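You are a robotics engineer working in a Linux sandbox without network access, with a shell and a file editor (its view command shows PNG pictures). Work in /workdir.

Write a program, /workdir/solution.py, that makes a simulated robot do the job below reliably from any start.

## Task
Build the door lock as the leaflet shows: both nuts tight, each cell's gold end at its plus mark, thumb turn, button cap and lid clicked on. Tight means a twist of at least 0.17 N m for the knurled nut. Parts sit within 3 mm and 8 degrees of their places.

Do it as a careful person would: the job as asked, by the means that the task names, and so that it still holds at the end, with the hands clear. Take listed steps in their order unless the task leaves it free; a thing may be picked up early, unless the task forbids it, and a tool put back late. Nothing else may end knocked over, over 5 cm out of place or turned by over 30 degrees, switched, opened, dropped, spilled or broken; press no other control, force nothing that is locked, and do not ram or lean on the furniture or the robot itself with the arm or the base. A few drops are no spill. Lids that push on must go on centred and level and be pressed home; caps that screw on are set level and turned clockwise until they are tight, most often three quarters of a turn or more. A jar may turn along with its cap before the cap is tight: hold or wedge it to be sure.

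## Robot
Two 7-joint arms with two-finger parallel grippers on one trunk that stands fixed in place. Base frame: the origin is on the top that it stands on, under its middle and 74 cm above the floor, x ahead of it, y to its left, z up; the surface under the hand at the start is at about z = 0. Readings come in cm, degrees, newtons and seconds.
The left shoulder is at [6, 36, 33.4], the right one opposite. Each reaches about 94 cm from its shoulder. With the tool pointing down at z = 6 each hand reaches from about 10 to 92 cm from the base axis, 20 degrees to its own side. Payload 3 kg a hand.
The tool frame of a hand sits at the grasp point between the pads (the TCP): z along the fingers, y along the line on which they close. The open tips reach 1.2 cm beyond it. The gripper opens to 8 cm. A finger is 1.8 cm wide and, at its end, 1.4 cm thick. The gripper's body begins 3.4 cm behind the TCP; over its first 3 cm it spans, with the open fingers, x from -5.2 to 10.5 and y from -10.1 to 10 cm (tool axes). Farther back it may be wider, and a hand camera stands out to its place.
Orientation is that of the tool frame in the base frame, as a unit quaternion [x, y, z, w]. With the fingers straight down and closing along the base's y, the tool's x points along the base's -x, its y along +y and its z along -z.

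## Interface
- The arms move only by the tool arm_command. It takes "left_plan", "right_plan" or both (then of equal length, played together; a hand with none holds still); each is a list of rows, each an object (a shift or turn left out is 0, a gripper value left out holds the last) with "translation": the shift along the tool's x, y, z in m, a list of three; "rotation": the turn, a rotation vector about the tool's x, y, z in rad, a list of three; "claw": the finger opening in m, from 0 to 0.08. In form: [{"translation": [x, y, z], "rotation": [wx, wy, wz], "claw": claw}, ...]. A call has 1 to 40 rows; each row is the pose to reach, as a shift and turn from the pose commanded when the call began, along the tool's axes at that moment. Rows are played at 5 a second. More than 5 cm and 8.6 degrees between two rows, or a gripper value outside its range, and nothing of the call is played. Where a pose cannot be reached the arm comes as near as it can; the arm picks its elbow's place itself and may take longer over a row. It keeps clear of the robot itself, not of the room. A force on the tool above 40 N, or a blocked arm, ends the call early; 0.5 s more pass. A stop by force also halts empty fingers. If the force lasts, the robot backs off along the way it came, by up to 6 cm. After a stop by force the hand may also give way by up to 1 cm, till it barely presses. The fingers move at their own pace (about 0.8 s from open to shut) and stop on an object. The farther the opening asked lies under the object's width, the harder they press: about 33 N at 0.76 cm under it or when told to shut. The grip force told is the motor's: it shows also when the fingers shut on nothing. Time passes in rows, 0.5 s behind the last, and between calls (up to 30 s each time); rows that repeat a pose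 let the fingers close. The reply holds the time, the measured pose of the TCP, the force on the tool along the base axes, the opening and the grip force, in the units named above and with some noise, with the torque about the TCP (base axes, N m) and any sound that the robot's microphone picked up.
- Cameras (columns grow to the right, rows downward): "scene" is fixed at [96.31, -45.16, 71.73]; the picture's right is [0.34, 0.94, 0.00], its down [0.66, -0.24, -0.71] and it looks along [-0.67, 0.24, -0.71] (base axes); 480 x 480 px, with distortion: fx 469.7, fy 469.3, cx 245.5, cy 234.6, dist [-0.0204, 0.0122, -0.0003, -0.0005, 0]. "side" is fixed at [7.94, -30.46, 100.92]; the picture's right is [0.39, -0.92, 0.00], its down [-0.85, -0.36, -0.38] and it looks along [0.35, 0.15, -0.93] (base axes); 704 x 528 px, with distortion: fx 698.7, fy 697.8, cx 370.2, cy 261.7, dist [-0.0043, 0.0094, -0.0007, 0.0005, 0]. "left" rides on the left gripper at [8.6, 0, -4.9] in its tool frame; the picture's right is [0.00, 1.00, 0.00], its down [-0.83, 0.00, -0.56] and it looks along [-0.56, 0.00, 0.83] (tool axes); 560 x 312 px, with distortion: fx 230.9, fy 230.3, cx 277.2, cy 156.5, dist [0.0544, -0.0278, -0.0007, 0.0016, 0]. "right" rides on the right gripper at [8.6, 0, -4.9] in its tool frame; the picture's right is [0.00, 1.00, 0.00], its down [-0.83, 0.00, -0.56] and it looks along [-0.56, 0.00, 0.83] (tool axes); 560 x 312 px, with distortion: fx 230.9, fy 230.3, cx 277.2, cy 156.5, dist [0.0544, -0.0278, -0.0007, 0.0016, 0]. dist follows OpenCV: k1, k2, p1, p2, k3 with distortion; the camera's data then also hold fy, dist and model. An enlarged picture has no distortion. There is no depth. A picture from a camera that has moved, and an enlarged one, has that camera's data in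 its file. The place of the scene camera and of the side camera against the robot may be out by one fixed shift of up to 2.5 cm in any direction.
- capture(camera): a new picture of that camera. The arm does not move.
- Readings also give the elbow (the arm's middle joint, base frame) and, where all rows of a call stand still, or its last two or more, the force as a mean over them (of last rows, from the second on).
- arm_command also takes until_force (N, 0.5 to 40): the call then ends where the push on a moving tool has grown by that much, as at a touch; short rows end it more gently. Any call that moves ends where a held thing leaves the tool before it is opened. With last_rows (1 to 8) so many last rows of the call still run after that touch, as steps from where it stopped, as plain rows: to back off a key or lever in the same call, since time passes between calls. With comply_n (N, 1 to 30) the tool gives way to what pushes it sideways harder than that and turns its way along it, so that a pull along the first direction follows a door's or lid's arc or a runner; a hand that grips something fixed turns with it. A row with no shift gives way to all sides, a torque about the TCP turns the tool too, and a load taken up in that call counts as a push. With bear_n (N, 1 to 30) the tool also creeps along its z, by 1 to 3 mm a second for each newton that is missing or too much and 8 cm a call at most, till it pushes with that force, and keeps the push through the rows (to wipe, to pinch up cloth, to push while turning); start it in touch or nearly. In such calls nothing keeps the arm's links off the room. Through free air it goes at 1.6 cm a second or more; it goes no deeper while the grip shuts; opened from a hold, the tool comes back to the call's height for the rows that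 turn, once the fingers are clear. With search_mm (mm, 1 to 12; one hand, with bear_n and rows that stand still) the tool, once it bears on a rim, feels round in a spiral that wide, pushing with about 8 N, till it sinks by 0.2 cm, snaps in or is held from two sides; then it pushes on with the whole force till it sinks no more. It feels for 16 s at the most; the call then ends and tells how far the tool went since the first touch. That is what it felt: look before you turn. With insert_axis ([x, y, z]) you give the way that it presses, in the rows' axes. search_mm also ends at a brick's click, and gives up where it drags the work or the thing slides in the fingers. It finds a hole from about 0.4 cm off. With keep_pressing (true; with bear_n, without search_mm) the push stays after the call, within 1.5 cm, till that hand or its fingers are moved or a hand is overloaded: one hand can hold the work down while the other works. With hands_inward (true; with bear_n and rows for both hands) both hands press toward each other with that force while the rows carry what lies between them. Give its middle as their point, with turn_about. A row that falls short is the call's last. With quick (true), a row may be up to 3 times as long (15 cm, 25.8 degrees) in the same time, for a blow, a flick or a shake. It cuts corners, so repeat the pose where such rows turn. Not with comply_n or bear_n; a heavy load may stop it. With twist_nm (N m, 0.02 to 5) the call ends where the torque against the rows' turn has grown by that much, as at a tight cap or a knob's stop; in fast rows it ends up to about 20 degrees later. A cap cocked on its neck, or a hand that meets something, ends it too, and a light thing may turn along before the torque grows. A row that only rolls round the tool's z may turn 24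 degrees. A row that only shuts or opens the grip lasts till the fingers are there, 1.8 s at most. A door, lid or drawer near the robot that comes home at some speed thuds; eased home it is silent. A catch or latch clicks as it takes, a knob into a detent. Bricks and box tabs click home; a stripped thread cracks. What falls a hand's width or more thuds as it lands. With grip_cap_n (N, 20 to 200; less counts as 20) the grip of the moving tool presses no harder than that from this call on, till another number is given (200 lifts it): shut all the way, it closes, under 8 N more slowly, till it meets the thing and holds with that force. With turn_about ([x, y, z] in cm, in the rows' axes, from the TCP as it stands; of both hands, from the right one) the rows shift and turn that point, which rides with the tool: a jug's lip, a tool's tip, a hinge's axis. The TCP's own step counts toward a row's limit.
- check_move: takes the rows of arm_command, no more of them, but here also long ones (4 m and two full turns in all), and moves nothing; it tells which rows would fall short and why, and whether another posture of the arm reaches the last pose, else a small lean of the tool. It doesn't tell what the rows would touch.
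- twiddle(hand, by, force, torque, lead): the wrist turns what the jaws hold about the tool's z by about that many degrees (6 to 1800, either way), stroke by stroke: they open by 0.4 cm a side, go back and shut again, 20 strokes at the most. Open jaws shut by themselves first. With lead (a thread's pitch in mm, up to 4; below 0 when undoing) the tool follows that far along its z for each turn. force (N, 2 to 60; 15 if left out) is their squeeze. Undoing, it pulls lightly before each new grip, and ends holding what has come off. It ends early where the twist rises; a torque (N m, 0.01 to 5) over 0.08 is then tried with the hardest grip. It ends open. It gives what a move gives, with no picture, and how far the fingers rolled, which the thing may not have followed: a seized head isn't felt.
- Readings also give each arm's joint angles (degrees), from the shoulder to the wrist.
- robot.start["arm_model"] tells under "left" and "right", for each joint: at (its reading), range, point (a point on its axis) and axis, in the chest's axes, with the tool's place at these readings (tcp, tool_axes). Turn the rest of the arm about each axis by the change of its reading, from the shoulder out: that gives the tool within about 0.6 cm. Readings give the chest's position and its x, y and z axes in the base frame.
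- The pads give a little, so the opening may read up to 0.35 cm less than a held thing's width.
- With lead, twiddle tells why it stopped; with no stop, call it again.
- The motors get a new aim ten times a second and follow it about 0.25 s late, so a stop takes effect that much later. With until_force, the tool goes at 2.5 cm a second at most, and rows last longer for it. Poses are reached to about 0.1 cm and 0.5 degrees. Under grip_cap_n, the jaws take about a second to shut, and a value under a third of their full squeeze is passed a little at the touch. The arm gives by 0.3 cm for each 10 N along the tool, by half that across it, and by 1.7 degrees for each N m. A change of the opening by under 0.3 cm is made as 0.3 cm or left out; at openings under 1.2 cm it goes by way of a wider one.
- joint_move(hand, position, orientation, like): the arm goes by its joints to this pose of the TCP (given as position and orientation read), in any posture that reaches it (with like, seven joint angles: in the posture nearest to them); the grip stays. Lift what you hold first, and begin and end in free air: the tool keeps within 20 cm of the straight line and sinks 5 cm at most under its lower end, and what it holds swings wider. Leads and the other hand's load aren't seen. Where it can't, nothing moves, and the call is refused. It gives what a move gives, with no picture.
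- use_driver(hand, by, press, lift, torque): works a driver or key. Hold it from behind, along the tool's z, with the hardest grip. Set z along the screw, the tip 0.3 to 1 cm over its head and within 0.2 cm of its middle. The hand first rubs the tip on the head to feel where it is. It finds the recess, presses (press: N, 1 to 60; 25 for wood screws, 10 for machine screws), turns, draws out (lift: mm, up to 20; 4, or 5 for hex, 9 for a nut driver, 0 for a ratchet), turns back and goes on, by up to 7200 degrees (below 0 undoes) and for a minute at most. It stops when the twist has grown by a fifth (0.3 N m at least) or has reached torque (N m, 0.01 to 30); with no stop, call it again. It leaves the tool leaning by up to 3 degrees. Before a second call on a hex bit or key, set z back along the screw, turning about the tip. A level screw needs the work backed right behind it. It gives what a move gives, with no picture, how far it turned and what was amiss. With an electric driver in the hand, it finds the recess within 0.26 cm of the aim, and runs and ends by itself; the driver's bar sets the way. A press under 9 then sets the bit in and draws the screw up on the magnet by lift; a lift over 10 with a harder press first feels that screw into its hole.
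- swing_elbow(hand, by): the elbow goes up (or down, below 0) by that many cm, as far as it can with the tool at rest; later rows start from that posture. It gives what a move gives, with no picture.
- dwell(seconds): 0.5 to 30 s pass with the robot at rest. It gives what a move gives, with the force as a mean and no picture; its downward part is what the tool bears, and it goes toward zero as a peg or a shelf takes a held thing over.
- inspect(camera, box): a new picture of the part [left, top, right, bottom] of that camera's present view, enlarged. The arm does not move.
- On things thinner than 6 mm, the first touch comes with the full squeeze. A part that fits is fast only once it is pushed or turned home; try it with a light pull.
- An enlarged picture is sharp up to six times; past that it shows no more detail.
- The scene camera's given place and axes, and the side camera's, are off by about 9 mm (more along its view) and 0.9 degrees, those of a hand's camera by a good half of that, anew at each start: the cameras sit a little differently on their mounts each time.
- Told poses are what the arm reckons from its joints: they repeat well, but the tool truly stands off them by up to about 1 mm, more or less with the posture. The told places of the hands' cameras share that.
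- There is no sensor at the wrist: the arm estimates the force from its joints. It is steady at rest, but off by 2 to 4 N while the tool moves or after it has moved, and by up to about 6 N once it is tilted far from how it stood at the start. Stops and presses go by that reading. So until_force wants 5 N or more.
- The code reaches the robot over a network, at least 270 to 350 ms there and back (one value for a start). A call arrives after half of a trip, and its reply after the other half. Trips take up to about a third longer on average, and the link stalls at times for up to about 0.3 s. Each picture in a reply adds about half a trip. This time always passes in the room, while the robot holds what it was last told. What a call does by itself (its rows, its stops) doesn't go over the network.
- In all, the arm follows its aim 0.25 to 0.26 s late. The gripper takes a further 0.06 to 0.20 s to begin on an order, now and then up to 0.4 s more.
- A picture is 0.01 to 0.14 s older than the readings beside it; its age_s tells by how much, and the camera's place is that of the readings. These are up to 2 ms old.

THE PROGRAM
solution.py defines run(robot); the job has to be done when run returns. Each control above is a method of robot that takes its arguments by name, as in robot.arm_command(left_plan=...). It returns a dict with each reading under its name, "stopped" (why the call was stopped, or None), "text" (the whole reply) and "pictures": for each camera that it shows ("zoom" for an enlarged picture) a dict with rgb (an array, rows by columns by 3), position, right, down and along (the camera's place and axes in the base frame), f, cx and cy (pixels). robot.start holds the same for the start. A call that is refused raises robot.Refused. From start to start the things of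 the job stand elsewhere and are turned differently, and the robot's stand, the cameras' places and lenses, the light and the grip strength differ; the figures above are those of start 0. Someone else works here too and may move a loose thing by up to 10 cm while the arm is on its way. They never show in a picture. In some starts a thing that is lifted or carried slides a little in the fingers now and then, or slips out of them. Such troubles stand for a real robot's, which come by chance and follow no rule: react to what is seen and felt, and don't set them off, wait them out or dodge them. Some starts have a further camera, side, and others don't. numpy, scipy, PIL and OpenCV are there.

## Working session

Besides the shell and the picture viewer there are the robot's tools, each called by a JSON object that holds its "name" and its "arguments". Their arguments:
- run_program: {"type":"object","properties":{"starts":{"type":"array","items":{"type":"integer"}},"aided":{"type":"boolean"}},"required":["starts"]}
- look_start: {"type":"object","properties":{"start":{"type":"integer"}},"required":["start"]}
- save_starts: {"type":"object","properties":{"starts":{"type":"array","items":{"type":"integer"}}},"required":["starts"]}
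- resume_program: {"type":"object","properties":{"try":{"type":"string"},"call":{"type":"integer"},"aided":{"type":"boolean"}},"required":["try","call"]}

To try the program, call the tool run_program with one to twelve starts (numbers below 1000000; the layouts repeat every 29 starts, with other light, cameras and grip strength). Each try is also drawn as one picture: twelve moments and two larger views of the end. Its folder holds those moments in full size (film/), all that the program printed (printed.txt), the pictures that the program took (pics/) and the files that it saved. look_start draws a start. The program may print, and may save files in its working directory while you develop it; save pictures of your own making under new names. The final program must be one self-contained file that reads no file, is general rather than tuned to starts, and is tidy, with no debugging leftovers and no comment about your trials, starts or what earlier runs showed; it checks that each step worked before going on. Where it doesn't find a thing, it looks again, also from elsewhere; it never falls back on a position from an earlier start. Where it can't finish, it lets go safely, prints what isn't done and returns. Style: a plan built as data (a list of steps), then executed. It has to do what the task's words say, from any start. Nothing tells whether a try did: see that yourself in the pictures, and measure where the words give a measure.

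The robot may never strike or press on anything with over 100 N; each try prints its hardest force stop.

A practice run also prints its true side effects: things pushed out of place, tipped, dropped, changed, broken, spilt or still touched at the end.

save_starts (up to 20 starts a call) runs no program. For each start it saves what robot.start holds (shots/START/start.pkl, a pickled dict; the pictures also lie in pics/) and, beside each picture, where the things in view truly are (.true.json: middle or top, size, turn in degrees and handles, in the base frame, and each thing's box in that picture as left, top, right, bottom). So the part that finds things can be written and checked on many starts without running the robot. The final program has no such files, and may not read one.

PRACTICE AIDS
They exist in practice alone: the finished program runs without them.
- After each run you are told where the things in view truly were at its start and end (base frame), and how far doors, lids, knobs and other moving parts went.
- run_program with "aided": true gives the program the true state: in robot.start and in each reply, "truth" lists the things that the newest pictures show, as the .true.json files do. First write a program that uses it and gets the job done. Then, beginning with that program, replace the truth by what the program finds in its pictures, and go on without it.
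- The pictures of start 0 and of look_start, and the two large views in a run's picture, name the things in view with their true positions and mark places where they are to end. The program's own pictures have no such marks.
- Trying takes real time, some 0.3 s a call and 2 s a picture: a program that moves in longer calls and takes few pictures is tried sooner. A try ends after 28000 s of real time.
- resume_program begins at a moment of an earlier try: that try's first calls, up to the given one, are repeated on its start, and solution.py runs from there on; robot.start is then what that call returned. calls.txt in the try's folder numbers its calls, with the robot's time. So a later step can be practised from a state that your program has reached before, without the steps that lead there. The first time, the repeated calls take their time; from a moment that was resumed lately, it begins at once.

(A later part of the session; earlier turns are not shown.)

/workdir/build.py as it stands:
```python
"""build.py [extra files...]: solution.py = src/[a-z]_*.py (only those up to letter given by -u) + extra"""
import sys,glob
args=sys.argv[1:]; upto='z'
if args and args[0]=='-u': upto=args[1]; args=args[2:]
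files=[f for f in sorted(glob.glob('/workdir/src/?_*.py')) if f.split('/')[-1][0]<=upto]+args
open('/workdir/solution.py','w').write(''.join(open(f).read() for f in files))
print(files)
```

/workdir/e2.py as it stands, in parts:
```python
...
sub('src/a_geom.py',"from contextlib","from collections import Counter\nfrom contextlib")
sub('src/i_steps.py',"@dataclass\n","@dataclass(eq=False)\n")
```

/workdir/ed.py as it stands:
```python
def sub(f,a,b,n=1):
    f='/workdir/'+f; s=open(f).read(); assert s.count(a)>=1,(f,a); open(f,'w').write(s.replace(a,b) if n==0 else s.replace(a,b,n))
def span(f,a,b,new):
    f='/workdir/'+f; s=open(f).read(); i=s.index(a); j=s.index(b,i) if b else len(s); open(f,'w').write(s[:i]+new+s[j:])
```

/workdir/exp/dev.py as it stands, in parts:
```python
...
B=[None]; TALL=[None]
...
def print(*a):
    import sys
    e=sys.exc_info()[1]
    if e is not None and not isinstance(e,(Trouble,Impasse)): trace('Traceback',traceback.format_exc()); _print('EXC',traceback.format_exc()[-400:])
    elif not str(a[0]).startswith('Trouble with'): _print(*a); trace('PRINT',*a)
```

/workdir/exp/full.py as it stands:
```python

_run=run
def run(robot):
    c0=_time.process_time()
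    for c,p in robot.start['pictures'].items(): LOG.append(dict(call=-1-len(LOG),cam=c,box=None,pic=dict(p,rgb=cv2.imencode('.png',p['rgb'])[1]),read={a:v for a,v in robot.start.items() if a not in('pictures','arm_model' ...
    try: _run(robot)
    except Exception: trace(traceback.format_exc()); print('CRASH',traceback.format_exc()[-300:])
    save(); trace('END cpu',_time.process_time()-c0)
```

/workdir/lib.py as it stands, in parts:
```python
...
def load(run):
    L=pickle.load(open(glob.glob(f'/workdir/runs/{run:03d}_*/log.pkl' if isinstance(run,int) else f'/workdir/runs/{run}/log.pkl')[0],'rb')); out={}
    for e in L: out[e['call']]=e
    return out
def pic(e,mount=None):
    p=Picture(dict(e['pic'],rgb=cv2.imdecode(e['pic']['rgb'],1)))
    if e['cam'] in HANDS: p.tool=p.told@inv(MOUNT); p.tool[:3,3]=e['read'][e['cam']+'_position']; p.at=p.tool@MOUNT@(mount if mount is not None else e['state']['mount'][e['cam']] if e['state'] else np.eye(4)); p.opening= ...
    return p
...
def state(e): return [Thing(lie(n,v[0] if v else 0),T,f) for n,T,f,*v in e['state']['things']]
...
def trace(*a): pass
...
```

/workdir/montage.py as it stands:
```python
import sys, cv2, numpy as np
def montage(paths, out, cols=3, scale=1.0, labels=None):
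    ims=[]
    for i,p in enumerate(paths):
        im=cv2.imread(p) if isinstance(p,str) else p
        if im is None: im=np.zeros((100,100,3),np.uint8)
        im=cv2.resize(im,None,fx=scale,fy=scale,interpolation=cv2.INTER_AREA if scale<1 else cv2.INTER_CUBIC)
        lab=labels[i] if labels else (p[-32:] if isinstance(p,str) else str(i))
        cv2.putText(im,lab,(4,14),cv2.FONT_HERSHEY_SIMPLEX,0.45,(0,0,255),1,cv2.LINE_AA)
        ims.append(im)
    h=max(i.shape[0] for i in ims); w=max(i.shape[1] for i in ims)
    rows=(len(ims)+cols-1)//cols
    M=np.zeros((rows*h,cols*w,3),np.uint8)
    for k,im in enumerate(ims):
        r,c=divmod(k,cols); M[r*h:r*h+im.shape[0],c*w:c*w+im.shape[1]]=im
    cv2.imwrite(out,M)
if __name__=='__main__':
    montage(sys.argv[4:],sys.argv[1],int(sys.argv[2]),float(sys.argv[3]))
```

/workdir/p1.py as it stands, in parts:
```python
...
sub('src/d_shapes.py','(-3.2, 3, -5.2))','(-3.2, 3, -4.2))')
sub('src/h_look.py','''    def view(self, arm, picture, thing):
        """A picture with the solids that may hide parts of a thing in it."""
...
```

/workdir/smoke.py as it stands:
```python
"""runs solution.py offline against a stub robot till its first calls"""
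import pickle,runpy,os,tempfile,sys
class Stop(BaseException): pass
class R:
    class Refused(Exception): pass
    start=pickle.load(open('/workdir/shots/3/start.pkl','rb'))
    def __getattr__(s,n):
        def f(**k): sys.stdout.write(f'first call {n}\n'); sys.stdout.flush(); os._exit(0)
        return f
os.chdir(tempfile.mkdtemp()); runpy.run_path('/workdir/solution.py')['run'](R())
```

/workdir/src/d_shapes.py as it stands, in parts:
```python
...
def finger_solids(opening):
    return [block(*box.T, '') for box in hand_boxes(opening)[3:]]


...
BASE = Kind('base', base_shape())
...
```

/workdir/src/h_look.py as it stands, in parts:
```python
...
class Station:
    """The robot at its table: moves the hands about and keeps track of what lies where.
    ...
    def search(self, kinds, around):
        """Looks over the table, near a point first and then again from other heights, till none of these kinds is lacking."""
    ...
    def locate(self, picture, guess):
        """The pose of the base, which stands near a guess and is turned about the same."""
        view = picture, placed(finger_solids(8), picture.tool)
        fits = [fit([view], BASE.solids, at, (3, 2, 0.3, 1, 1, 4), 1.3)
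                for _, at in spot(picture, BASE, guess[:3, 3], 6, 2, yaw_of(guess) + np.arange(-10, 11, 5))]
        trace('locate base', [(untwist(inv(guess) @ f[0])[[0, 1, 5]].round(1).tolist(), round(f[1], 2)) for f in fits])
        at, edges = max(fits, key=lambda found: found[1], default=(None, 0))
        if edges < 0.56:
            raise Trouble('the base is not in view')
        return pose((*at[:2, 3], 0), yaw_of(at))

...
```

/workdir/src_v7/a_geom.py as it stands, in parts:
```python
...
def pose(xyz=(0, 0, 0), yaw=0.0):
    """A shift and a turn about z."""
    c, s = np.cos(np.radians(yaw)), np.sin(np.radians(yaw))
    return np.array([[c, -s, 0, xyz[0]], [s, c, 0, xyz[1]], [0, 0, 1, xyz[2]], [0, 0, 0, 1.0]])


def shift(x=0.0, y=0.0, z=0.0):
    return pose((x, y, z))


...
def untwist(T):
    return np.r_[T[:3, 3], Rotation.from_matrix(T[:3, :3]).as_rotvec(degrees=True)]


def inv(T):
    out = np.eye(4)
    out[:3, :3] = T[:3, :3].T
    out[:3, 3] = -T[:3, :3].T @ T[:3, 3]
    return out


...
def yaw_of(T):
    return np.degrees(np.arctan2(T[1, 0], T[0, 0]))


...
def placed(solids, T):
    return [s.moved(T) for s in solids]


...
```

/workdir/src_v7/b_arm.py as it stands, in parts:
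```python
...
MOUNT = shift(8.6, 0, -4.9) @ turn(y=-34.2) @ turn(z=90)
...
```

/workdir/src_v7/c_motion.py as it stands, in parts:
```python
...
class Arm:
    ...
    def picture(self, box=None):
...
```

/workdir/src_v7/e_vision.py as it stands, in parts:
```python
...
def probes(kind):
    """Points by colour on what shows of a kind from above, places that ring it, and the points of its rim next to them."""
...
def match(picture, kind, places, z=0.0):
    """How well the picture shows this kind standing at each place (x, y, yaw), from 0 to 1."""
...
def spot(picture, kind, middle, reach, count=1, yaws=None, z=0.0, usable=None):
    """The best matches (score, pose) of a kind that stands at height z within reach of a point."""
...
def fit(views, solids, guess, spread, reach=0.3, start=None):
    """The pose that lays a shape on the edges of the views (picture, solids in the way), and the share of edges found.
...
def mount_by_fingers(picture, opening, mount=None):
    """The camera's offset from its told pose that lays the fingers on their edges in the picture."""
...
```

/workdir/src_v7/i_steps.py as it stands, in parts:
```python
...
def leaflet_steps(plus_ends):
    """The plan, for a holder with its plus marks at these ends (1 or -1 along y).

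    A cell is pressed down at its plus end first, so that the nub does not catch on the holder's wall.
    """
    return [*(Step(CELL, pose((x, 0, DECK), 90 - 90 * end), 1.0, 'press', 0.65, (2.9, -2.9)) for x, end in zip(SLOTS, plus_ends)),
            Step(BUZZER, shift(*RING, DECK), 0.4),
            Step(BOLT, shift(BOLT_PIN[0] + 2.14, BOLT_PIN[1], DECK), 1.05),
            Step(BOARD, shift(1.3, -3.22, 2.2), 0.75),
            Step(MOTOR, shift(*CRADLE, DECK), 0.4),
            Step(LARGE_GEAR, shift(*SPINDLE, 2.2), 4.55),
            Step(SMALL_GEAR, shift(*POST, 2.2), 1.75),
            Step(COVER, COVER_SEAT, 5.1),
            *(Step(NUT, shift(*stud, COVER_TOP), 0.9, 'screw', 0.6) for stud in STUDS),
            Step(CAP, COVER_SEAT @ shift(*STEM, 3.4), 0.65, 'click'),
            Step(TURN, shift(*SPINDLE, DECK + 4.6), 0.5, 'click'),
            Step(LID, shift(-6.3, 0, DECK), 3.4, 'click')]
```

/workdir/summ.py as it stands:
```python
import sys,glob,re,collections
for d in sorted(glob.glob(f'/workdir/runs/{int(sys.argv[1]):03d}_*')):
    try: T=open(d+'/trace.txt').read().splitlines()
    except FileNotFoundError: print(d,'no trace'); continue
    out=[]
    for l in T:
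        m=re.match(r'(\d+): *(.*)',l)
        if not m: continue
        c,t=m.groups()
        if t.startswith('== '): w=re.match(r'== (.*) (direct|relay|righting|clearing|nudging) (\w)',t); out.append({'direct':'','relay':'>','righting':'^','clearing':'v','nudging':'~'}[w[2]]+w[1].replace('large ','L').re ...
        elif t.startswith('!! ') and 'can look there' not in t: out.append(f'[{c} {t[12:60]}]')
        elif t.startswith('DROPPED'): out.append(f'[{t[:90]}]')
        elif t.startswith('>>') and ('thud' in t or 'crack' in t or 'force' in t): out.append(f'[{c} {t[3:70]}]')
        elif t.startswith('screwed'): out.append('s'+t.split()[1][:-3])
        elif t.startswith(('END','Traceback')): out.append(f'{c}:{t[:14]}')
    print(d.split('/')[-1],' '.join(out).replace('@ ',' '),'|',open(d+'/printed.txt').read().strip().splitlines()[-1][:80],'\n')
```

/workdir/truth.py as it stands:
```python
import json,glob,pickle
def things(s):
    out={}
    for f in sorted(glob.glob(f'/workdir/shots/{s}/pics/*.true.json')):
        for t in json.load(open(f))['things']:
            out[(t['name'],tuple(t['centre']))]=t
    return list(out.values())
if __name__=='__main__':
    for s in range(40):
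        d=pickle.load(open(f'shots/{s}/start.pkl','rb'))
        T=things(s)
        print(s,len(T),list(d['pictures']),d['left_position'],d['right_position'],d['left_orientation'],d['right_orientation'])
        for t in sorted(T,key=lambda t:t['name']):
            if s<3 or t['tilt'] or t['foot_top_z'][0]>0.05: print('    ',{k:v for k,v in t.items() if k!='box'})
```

View /workdir/view/a.png

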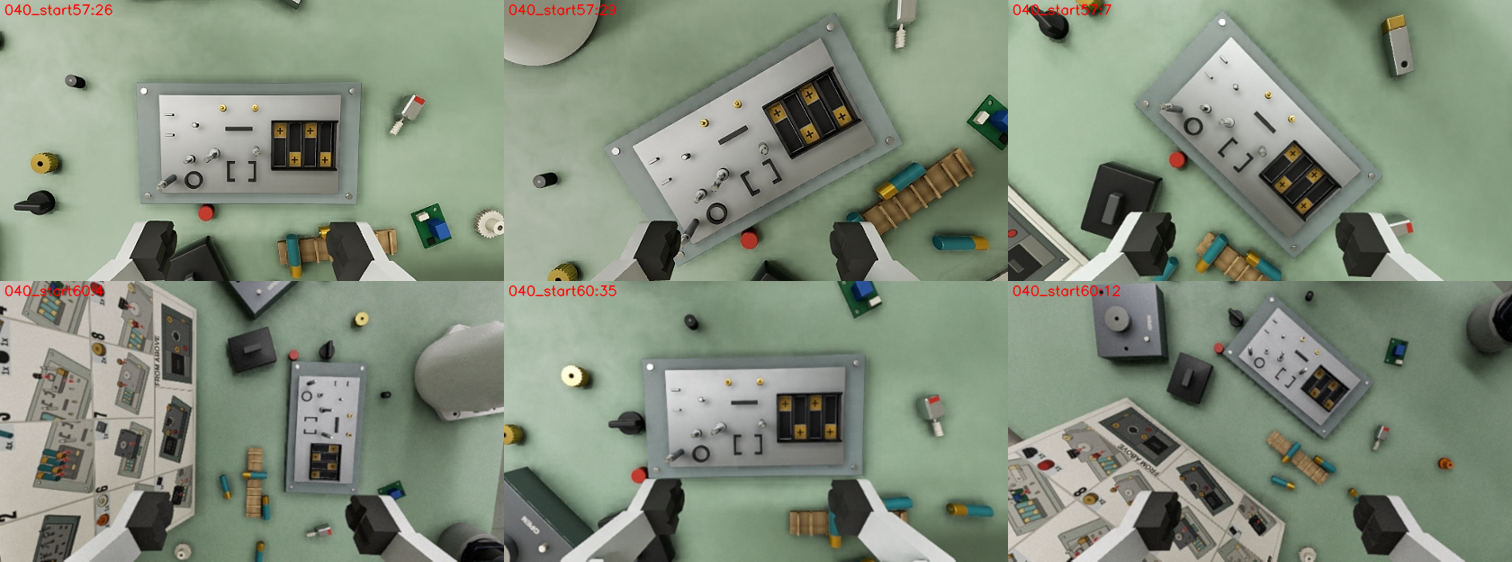

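```bash
cd /workdir; cat > t_loc.py <<'E'
from lib import *
for r,cs in (('040_start57',(26,29,7)),('040_start60',(4,35,12))):
  L=load(r); B=state(L[max(L)])[0].at
  for c in cs:
    e=L[c]; p=pic(e); m,_=mount_by_fingers(p,p.opening) if p.opening<7.5 else (np.eye(4),0); p.at=p.tool@MOUNT@m
    xs=np.arange(-2,4.1,.6); pl=np.array([[*(B@shift(x))[:2,3],yaw_of(B)] for x in xs])
    print(r,c,match(p,BASE,pl).round(2),[(round(s,2),untwist(inv(B)@T)[[0,1,5]].round(1).tolist()) for s,T in spot(p,BASE,B[:3,3],6,2,yaw_of(B)+np.arange(-10,11,5))])
    print('   fit from guess',[round(fit([(p,placed(finger_solids(8),p.tool))],BASE.solids,B@shift(x),(3,2,.3,1,1,4),1.3)[1],2) for x in (-1.5,-1,0,1,1.5)])
inner=probes(BASE)[0]; print({k:len(v) for k,v in inner.items()})
E
python t_loc.py
```

```text
040_start57 26 [0.52 0.57 0.56 0.83 0.49 0.47 0.5  0.47 0.48 0.5  0.48] [(0.53, [1.4, -0.3, -0.5]), (0.37, [7.7, -0.1, 0.4])]
   fit from guess [0.47, 0.81, 0.81, 0.81, 0.49]
040_start57 29 [0.49 0.53 0.63 0.69 0.36 0.35 0.39 0.39 0.4  0.41 0.35] [(0.46, [3.6, 0.1, -0.5])]
   fit from guess [0.51, 0.88, 0.88, 0.88, 0.54]
040_start57 7 [0.44 0.48 0.48 0.66 0.81 0.61 0.49 0.45 0.44 0.43 0.46] [(0.87, [0.3, -0.0, -1.0]), (0.23, [3.8, 3.2, 3.6])]
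   fit from guess [0.49, 0.46, 0.81, 0.81, 0.44]
040_start60 4 [0.5  0.5  0.58 0.76 0.54 0.46 0.47 0.45 0.43 0.49 0.45] [(0.51, [3.4, -0.2, 0.0]), (0.33, [10.7, -0.2, -1.0])]
   fit from guess [0.45, 0.75, 0.75, 0.46, 0.45]
040_start60 35 [0.46 0.49 0.5  0.71 0.4  0.38 0.47 0.44 0.44 0.46 0.42] [(0.49, [3.5, 0.1, 1.0]), (0.3, [9.3, -1.6, -16.1])]
   fit from guess [0.49, 0.81, 0.81, 0.81, 0.47]
040_start60 12 [0.45 0.45 0.61 0.57 0.39 0.4  0.39 0.38 0.37 0.35 0.34] [(0.5, [1.6, -0.4, 0.4]), (0.3, [6.4, -0.4, 0.1])]
   fit from guess [0.8, 0.8, 0.8, 0.47, 0.47]
{'black': 9, 'gold': 4, 'grey': 15, 'steel': 17}
```

```bash
cd /workdir; cat > p4.py <<'E'
from ed import *
span('src/h_look.py','''        """The pose of the base, which stands near a guess''','''        trace('locate base\'''','''        """The pose of the base, which stands near a guess and is turned about the same; its slots look all alike."""
        view = picture, placed(finger_solids(8), picture.tool)
        starts = [guess, *(at for _, at in spot(picture, BASE, guess[:3, 3], 6, 2, yaw_of(guess) + np.arange(-10, 11, 5))[:2])]
        fits = [fit([view], BASE.solids, at @ shift(1.8 * slots), (3, 2, 0.3, 1, 1, 4), 1.3) for at in starts for slots in range(-2, 3)]
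''')
sub('src/h_look.py',"for f in fits])","for f in sorted(fits, key=lambda f: -f[1])[:3]])")
sub('src/i_steps.py',"0.65, 'click'),","0.65, 'click', spots=(0, 0)),")
sub('src/i_steps.py',"0.5, 'click'),","0.5, 'click', spots=(0, 0)),")
sub('src/i_steps.py',"3.4, 'click')]","3.4, 'click', spots=(0, 0))]")
sub('src/i_steps.py',"""catch on the holder's wall.
""","""catch on the holder's wall.
    What clicks on is pressed a second time, to send it right home.
""")
E
python p4.py; cat > t_loc.py <<'E'
from lib import *
for r,cs in (('040_start57',(26,29,7)),('040_start60',(4,6,8,35,38,12))):
  L=load(r); B=state(L[max(L)])[0].at
  for c in cs:
    e=L[c]; p=pic(e); m,_=mount_by_fingers(p,p.opening) if p.opening<7.5 else (np.eye(4),0); p.at=p.tool@MOUNT@m
    t=time.time(); print(r,c,untwist(inv(B)@Station.locate(None,p,B@pose((2.5,-2,0),4))).round(2),round(time.time()-t,1))
E
python t_loc.py; cat mkresume.py; cat exp/resume.py; awk -F: '$1>=905 && $1<=1000' runs/040_start56/trace.txt | grep -v "hit\|stroke" | cut -c1-170 | head -40
```

```text
040_start57 26 [-0.05 -0.02  0.    0.    0.    0.11] 1.3
040_start57 29 [-0.03  0.02  0.    0.    0.    0.22] 0.9
040_start57 7 [ 0.13 -0.13  0.    0.    0.   -0.  ] 0.9
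040_start60 4 [-0.26 -0.3   0.    0.    0.   -0.18] 1.0
040_start60 6 [-0.68 -0.21  0.    0.    0.   -0.21] 1.0
040_start60 8 [-0.66 -0.21  0.    0.    0.   -0.24] 1.0
040_start60 35 [-0.16 -0.02  0.    0.    0.    1.08] 1.4
040_start60 38 [-0.2   0.05  0.    0.    0.    1.01] 1.0
040_start60 12 [-0.55 -0.35  0.    0.    0.   -0.24] 0.7
"""mkresume.py run:call[:nsteps[:x,y]] ...: solution.py goes on from those calls (hands free); the state is picked by time"""
from lib import *
import re,subprocess
ALL=[]; extra=[a for a in sys.argv[1:] if a.endswith('.py')]
for a in sys.argv[1:]:
    if a in extra: continue
    run,call,*rest=a.split(':'); call=int(call); n=int(rest[0]) if rest else 99
    L=load(run); e=L[max(c for c in L if c<=call)]; st=e['state']
    ALL.append(dict(t=e['read']['t'],things=[(a,T.tolist(),f,v) for a,T,f,v in st['things']],mount={h:m.tolist() for h,m in st['mount'].items()},tall=np.array(st['tall']).tolist(),call=call,n=n,gaps=[list(map(float,g.split(','))) for g in rest[1:]]))
    print(run,e['read']['t'],[(a,f) for a,T,f,v in st['things']])
open('exp/_state.py','w').write('\nALL='+repr(ALL)+'\nS0={}\n')
subprocess.run(['python','build.py','exp/dev.py','exp/_state.py','exp/resume.py',*extra,'exp/full.py'])

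def _survey(self):
    K={k.name:k for k in (BASE,RACK,*PARTS)}
    self.bench.things=[Thing(K[a].perched(np.array(v)) if isinstance(v,list) else K[a].lies[v],np.array(T),f,v!=0) for a,T,f,v in S0['things']]
    for h,m in S0['mount'].items(): self.arms[h].mount=np.array(m)
    self.room.furnish(self.base.at,LEAFLET_STAND.moved(np.array(S0['tall']))); self.surveyed=True
    self.bench.fixed = np.array([point for point in self.room.tall[0].skin(0.5) if point[2] < 7])
    self.bench.gaps += [np.array(g) for g in S0.get('gaps',[])]
    return (1,-1,1,-1)
Station.survey=_survey
_steps=leaflet_steps
def leaflet_steps(ends):
    steps=_steps(ends); done=[a for a,T,f,v in S0['things'] if f][1:]
    return steps[len(done):][:S0['n']]
_run0=run
def run(robot):
    S0.update(min(ALL,key=lambda s:abs(s['t']-robot.start['t'])))
    pics={h:robot.capture(camera=h)['pictures'][h] for h in HANDS}
    robot.start=dict(robot.dwell(seconds=0.5),pictures=pics); CALLS[0]=S0['call']+3
    _run0(robot)
905: near [-0.09 -0.02 -0.03 0.00 0.00 -1.47] 0.93 TRUE [-0.01 -0.16 -0.03] 1 tilt 0
907: grip [0.01 0.04 -0.05 0.06 0.09 0.06] 2.08 2.40 [45.10]
908:    >> arm_command None stopped in row 5 (right hand): the held thing left the tool; the commanded pose is now the measured one
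908:    !! trouble: the right hand was stopped
909: DROPPED nut [44.72 -34.05 4.51] [([31.2, -15.6, 5.0], 0), ([44.8, -33.8, 0.0], 0)]
914: examine nut [44.84 -33.82 0.00] 0.00 180 ['0:0.88/1.06', '90:0.32/0.27', '90:0.29/0.23', '90:0.37/0.29', '90:0.22/0.17', '90:0.24/0.19', '90:0.18/0.13', '90:0.28/0.2
918: host [0.02 -0.02 0.01 0.00 0.00 -0.08] 0.86
918: seated [0.02 -0.09 -0.15 0.19 -0.11 -0.21] 0.96 1.00 0.51 TRUE [0.02 0.12 0.00] -0 tilt 14
919: host [0.02 -0.02 0.00 0.00 0.00 -0.09] 0.85
919: seated [-0.01 -0.04 -0.22 0.54 0.15 0.02] 0.78 1.00 0.51 TRUE [-0.11 0.05 0.00] -0 tilt 18
920: host [0.01 -0.03 -0.01 0.00 0.01 -0.15] 0.85
920: seated [0.04 0.02 -0.16 0.46 -0.14 -1.05] 0.83 0.92 0.51 TRUE [-0.04 0.07 0.00] -179 tilt 101
921: host [0.01 -0.02 -0.01 0.00 0.01 -0.14] 0.85
921: seated [-0.02 -0.02 -0.23 0.75 -0.33 -0.01] 0.75 0.90 0.49 TRUE [-0.07 -0.00 0.00] -0 tilt 78
922: host [0.01 -0.02 -0.04 0.00 0.01 -0.11] 0.84
922: seated [0.05 0.02 -0.08 0.33 -0.24 -0.30] 0.91 0.94 0.96 TRUE [-0.09 -0.00 -0.05] -0 tilt 0
922: audit 11 1 []
922: == nut righting right 9.64 2.40 24.00 1894.60 daring 0.00 
926: examine nut [44.83 -33.85 0.00] 165.79 0 ['180:0.80/0.92', '0:0.97/1.16', '90:0.67/0.80', '90:0.45/0.51', '90:0.51/0.46', '90:0.49/0.25', '90:0.42/0.27', '90:0.51/0.
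926:    !! trouble: it does not lie as it did
931: host [0.02 -0.03 -0.02 0.00 0.00 -0.07] 0.85
931: seated [0.05 -0.11 0.02 0.27 0.00 -0.17] 0.94 1.00 0.51 TRUE [0.02 0.12 0.00] -0 tilt 14
932: host [0.02 -0.04 -0.01 0.00 0.01 -0.13] 0.83
932: seated [-0.02 -0.03 -0.24 1.09 0.75 0.04] 0.76 1.00 0.51 TRUE [-0.11 0.05 0.00] -0 tilt 18
933: host [0.02 -0.04 -0.01 0.00 0.01 -0.13] 0.86
933: seated [0.03 0.01 -0.14 -0.15 0.13 -2.66] 0.70 0.95 0.51 TRUE [-0.04 0.07 0.00] -179 tilt 101
934: host [0.02 -0.04 -0.01 0.00 0.01 -0.12] 0.84
934: seated [0.02 -0.02 -0.09 0.71 0.16 -1.25] 0.71 0.89 0.49 TRUE [-0.07 -0.00 0.00] -0 tilt 78
935: host [0.00 -0.04 -0.04 0.00 0.01 -0.10] 0.83
935: seated [0.05 0.01 -0.08 0.14 -0.22 -0.34] 0.91 0.94 0.96 TRUE [-0.09 -0.00 -0.05] -0 tilt 0
935: audit 11 1 []
935: == nut direct right 6.79 2.40 0.00 1916.70 daring 0.00 
939: examine nut [44.80 -33.89 0.00] 84.40 0 ['0:0.93/1.11', '90:0.45/0.51', '90:0.46/0.55', '90:0.36/0.33', '90:0.24/0.20', '90:0.34/0.25', '90:0.33/0.26', '90:0.39/0.34
941: examine nut [44.75 -33.91 0.00] 85.31 0 ['0:0.92/1.11', '90:0.61/0.73', '90:0.44/0.49', '90:0.52/0.44', '90:0.35/0.20', '90:0.48/0.31', '90:0.46/0.32', '90:0.67/0.55
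942: near [0.00 -0.00 -0.02 -0.00 0.00 0.71] 0.94 TRUE [-0.03 -0.14 -0.02] -2 tilt 0
944: grip [0.01 -0.03 0.01 0.08 0.07 -0.11] 2.03 2.40 [44.70]
948: in hand [0.04 0.01 0.02 -0.00 0.00 0.01] 0.79 [0.03 0.01 0.02 -0.04 -2.21 0.11] 0.73 2.03
949: host [0.10 0.09 -0.05 -0.01 0.01 -0.23] 0.71
950: over seat [0.02 -0.02 0.03 -0.22 -0.05 0.10] [-2.00 -2.60 -1.10]
951: down False [0.01 0.05 0.01] [-0.80 0.80 3.40] TRUE [0.09 -0.07 -0.06] -7 tilt 0
```

```bash
cd /workdir; python build.py exp/dev.py exp/full.py >/dev/null; python smoke.py; python - <<'E'
import re
s=open('summ.py').read()
s=s.replace("('thud' in t or 'crack' in t or 'force' in t)","('thud' in t or 'crack' in t or 'passed its limit' in t)").replace("out.append(f'[{c} {t[3:70]}]')","out.append(f'[{c} '+(re.search(r'thud|crack|limit at \\d+ N',t)[0])+']')")
s=s.replace("' '.join(out).replace('@ ',' ')","re.sub(r'cell cell|buzzer bolt board motor Lgear Sgear cover|cap turn lid',lambda m:{'cell cell':'cc','cap turn lid':'ctl'}.get(m[0],'BBBMLSC'),re.sub(r'>(\\w+) \\1',r'\\1',' '.join(out).replace('@ ',' '))).replace('it is not under the hand','gone').replace('it does not lie as it did','moved')").replace(",'\\n')",")")
open('summ.py','w').write(s)
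E
python summ.py 40 | head -3
```

```text
first call joint_move
040_start52 cc cell >cell [169 gone] cell BBBMLSC nut s2169 nut s2364 ctl 765:END cpu 53.37 | The lock is built.
040_start53 cc cc BBBMLSC nut s2202 nut s2374 ctl 787:END cpu 60.65 | The lock is built.
040_start54 cc [151 gone] cc cell BBBMLSC nut s2196 nut s2348 ctl 846:END cpu 56.40 | The lock is built.
```

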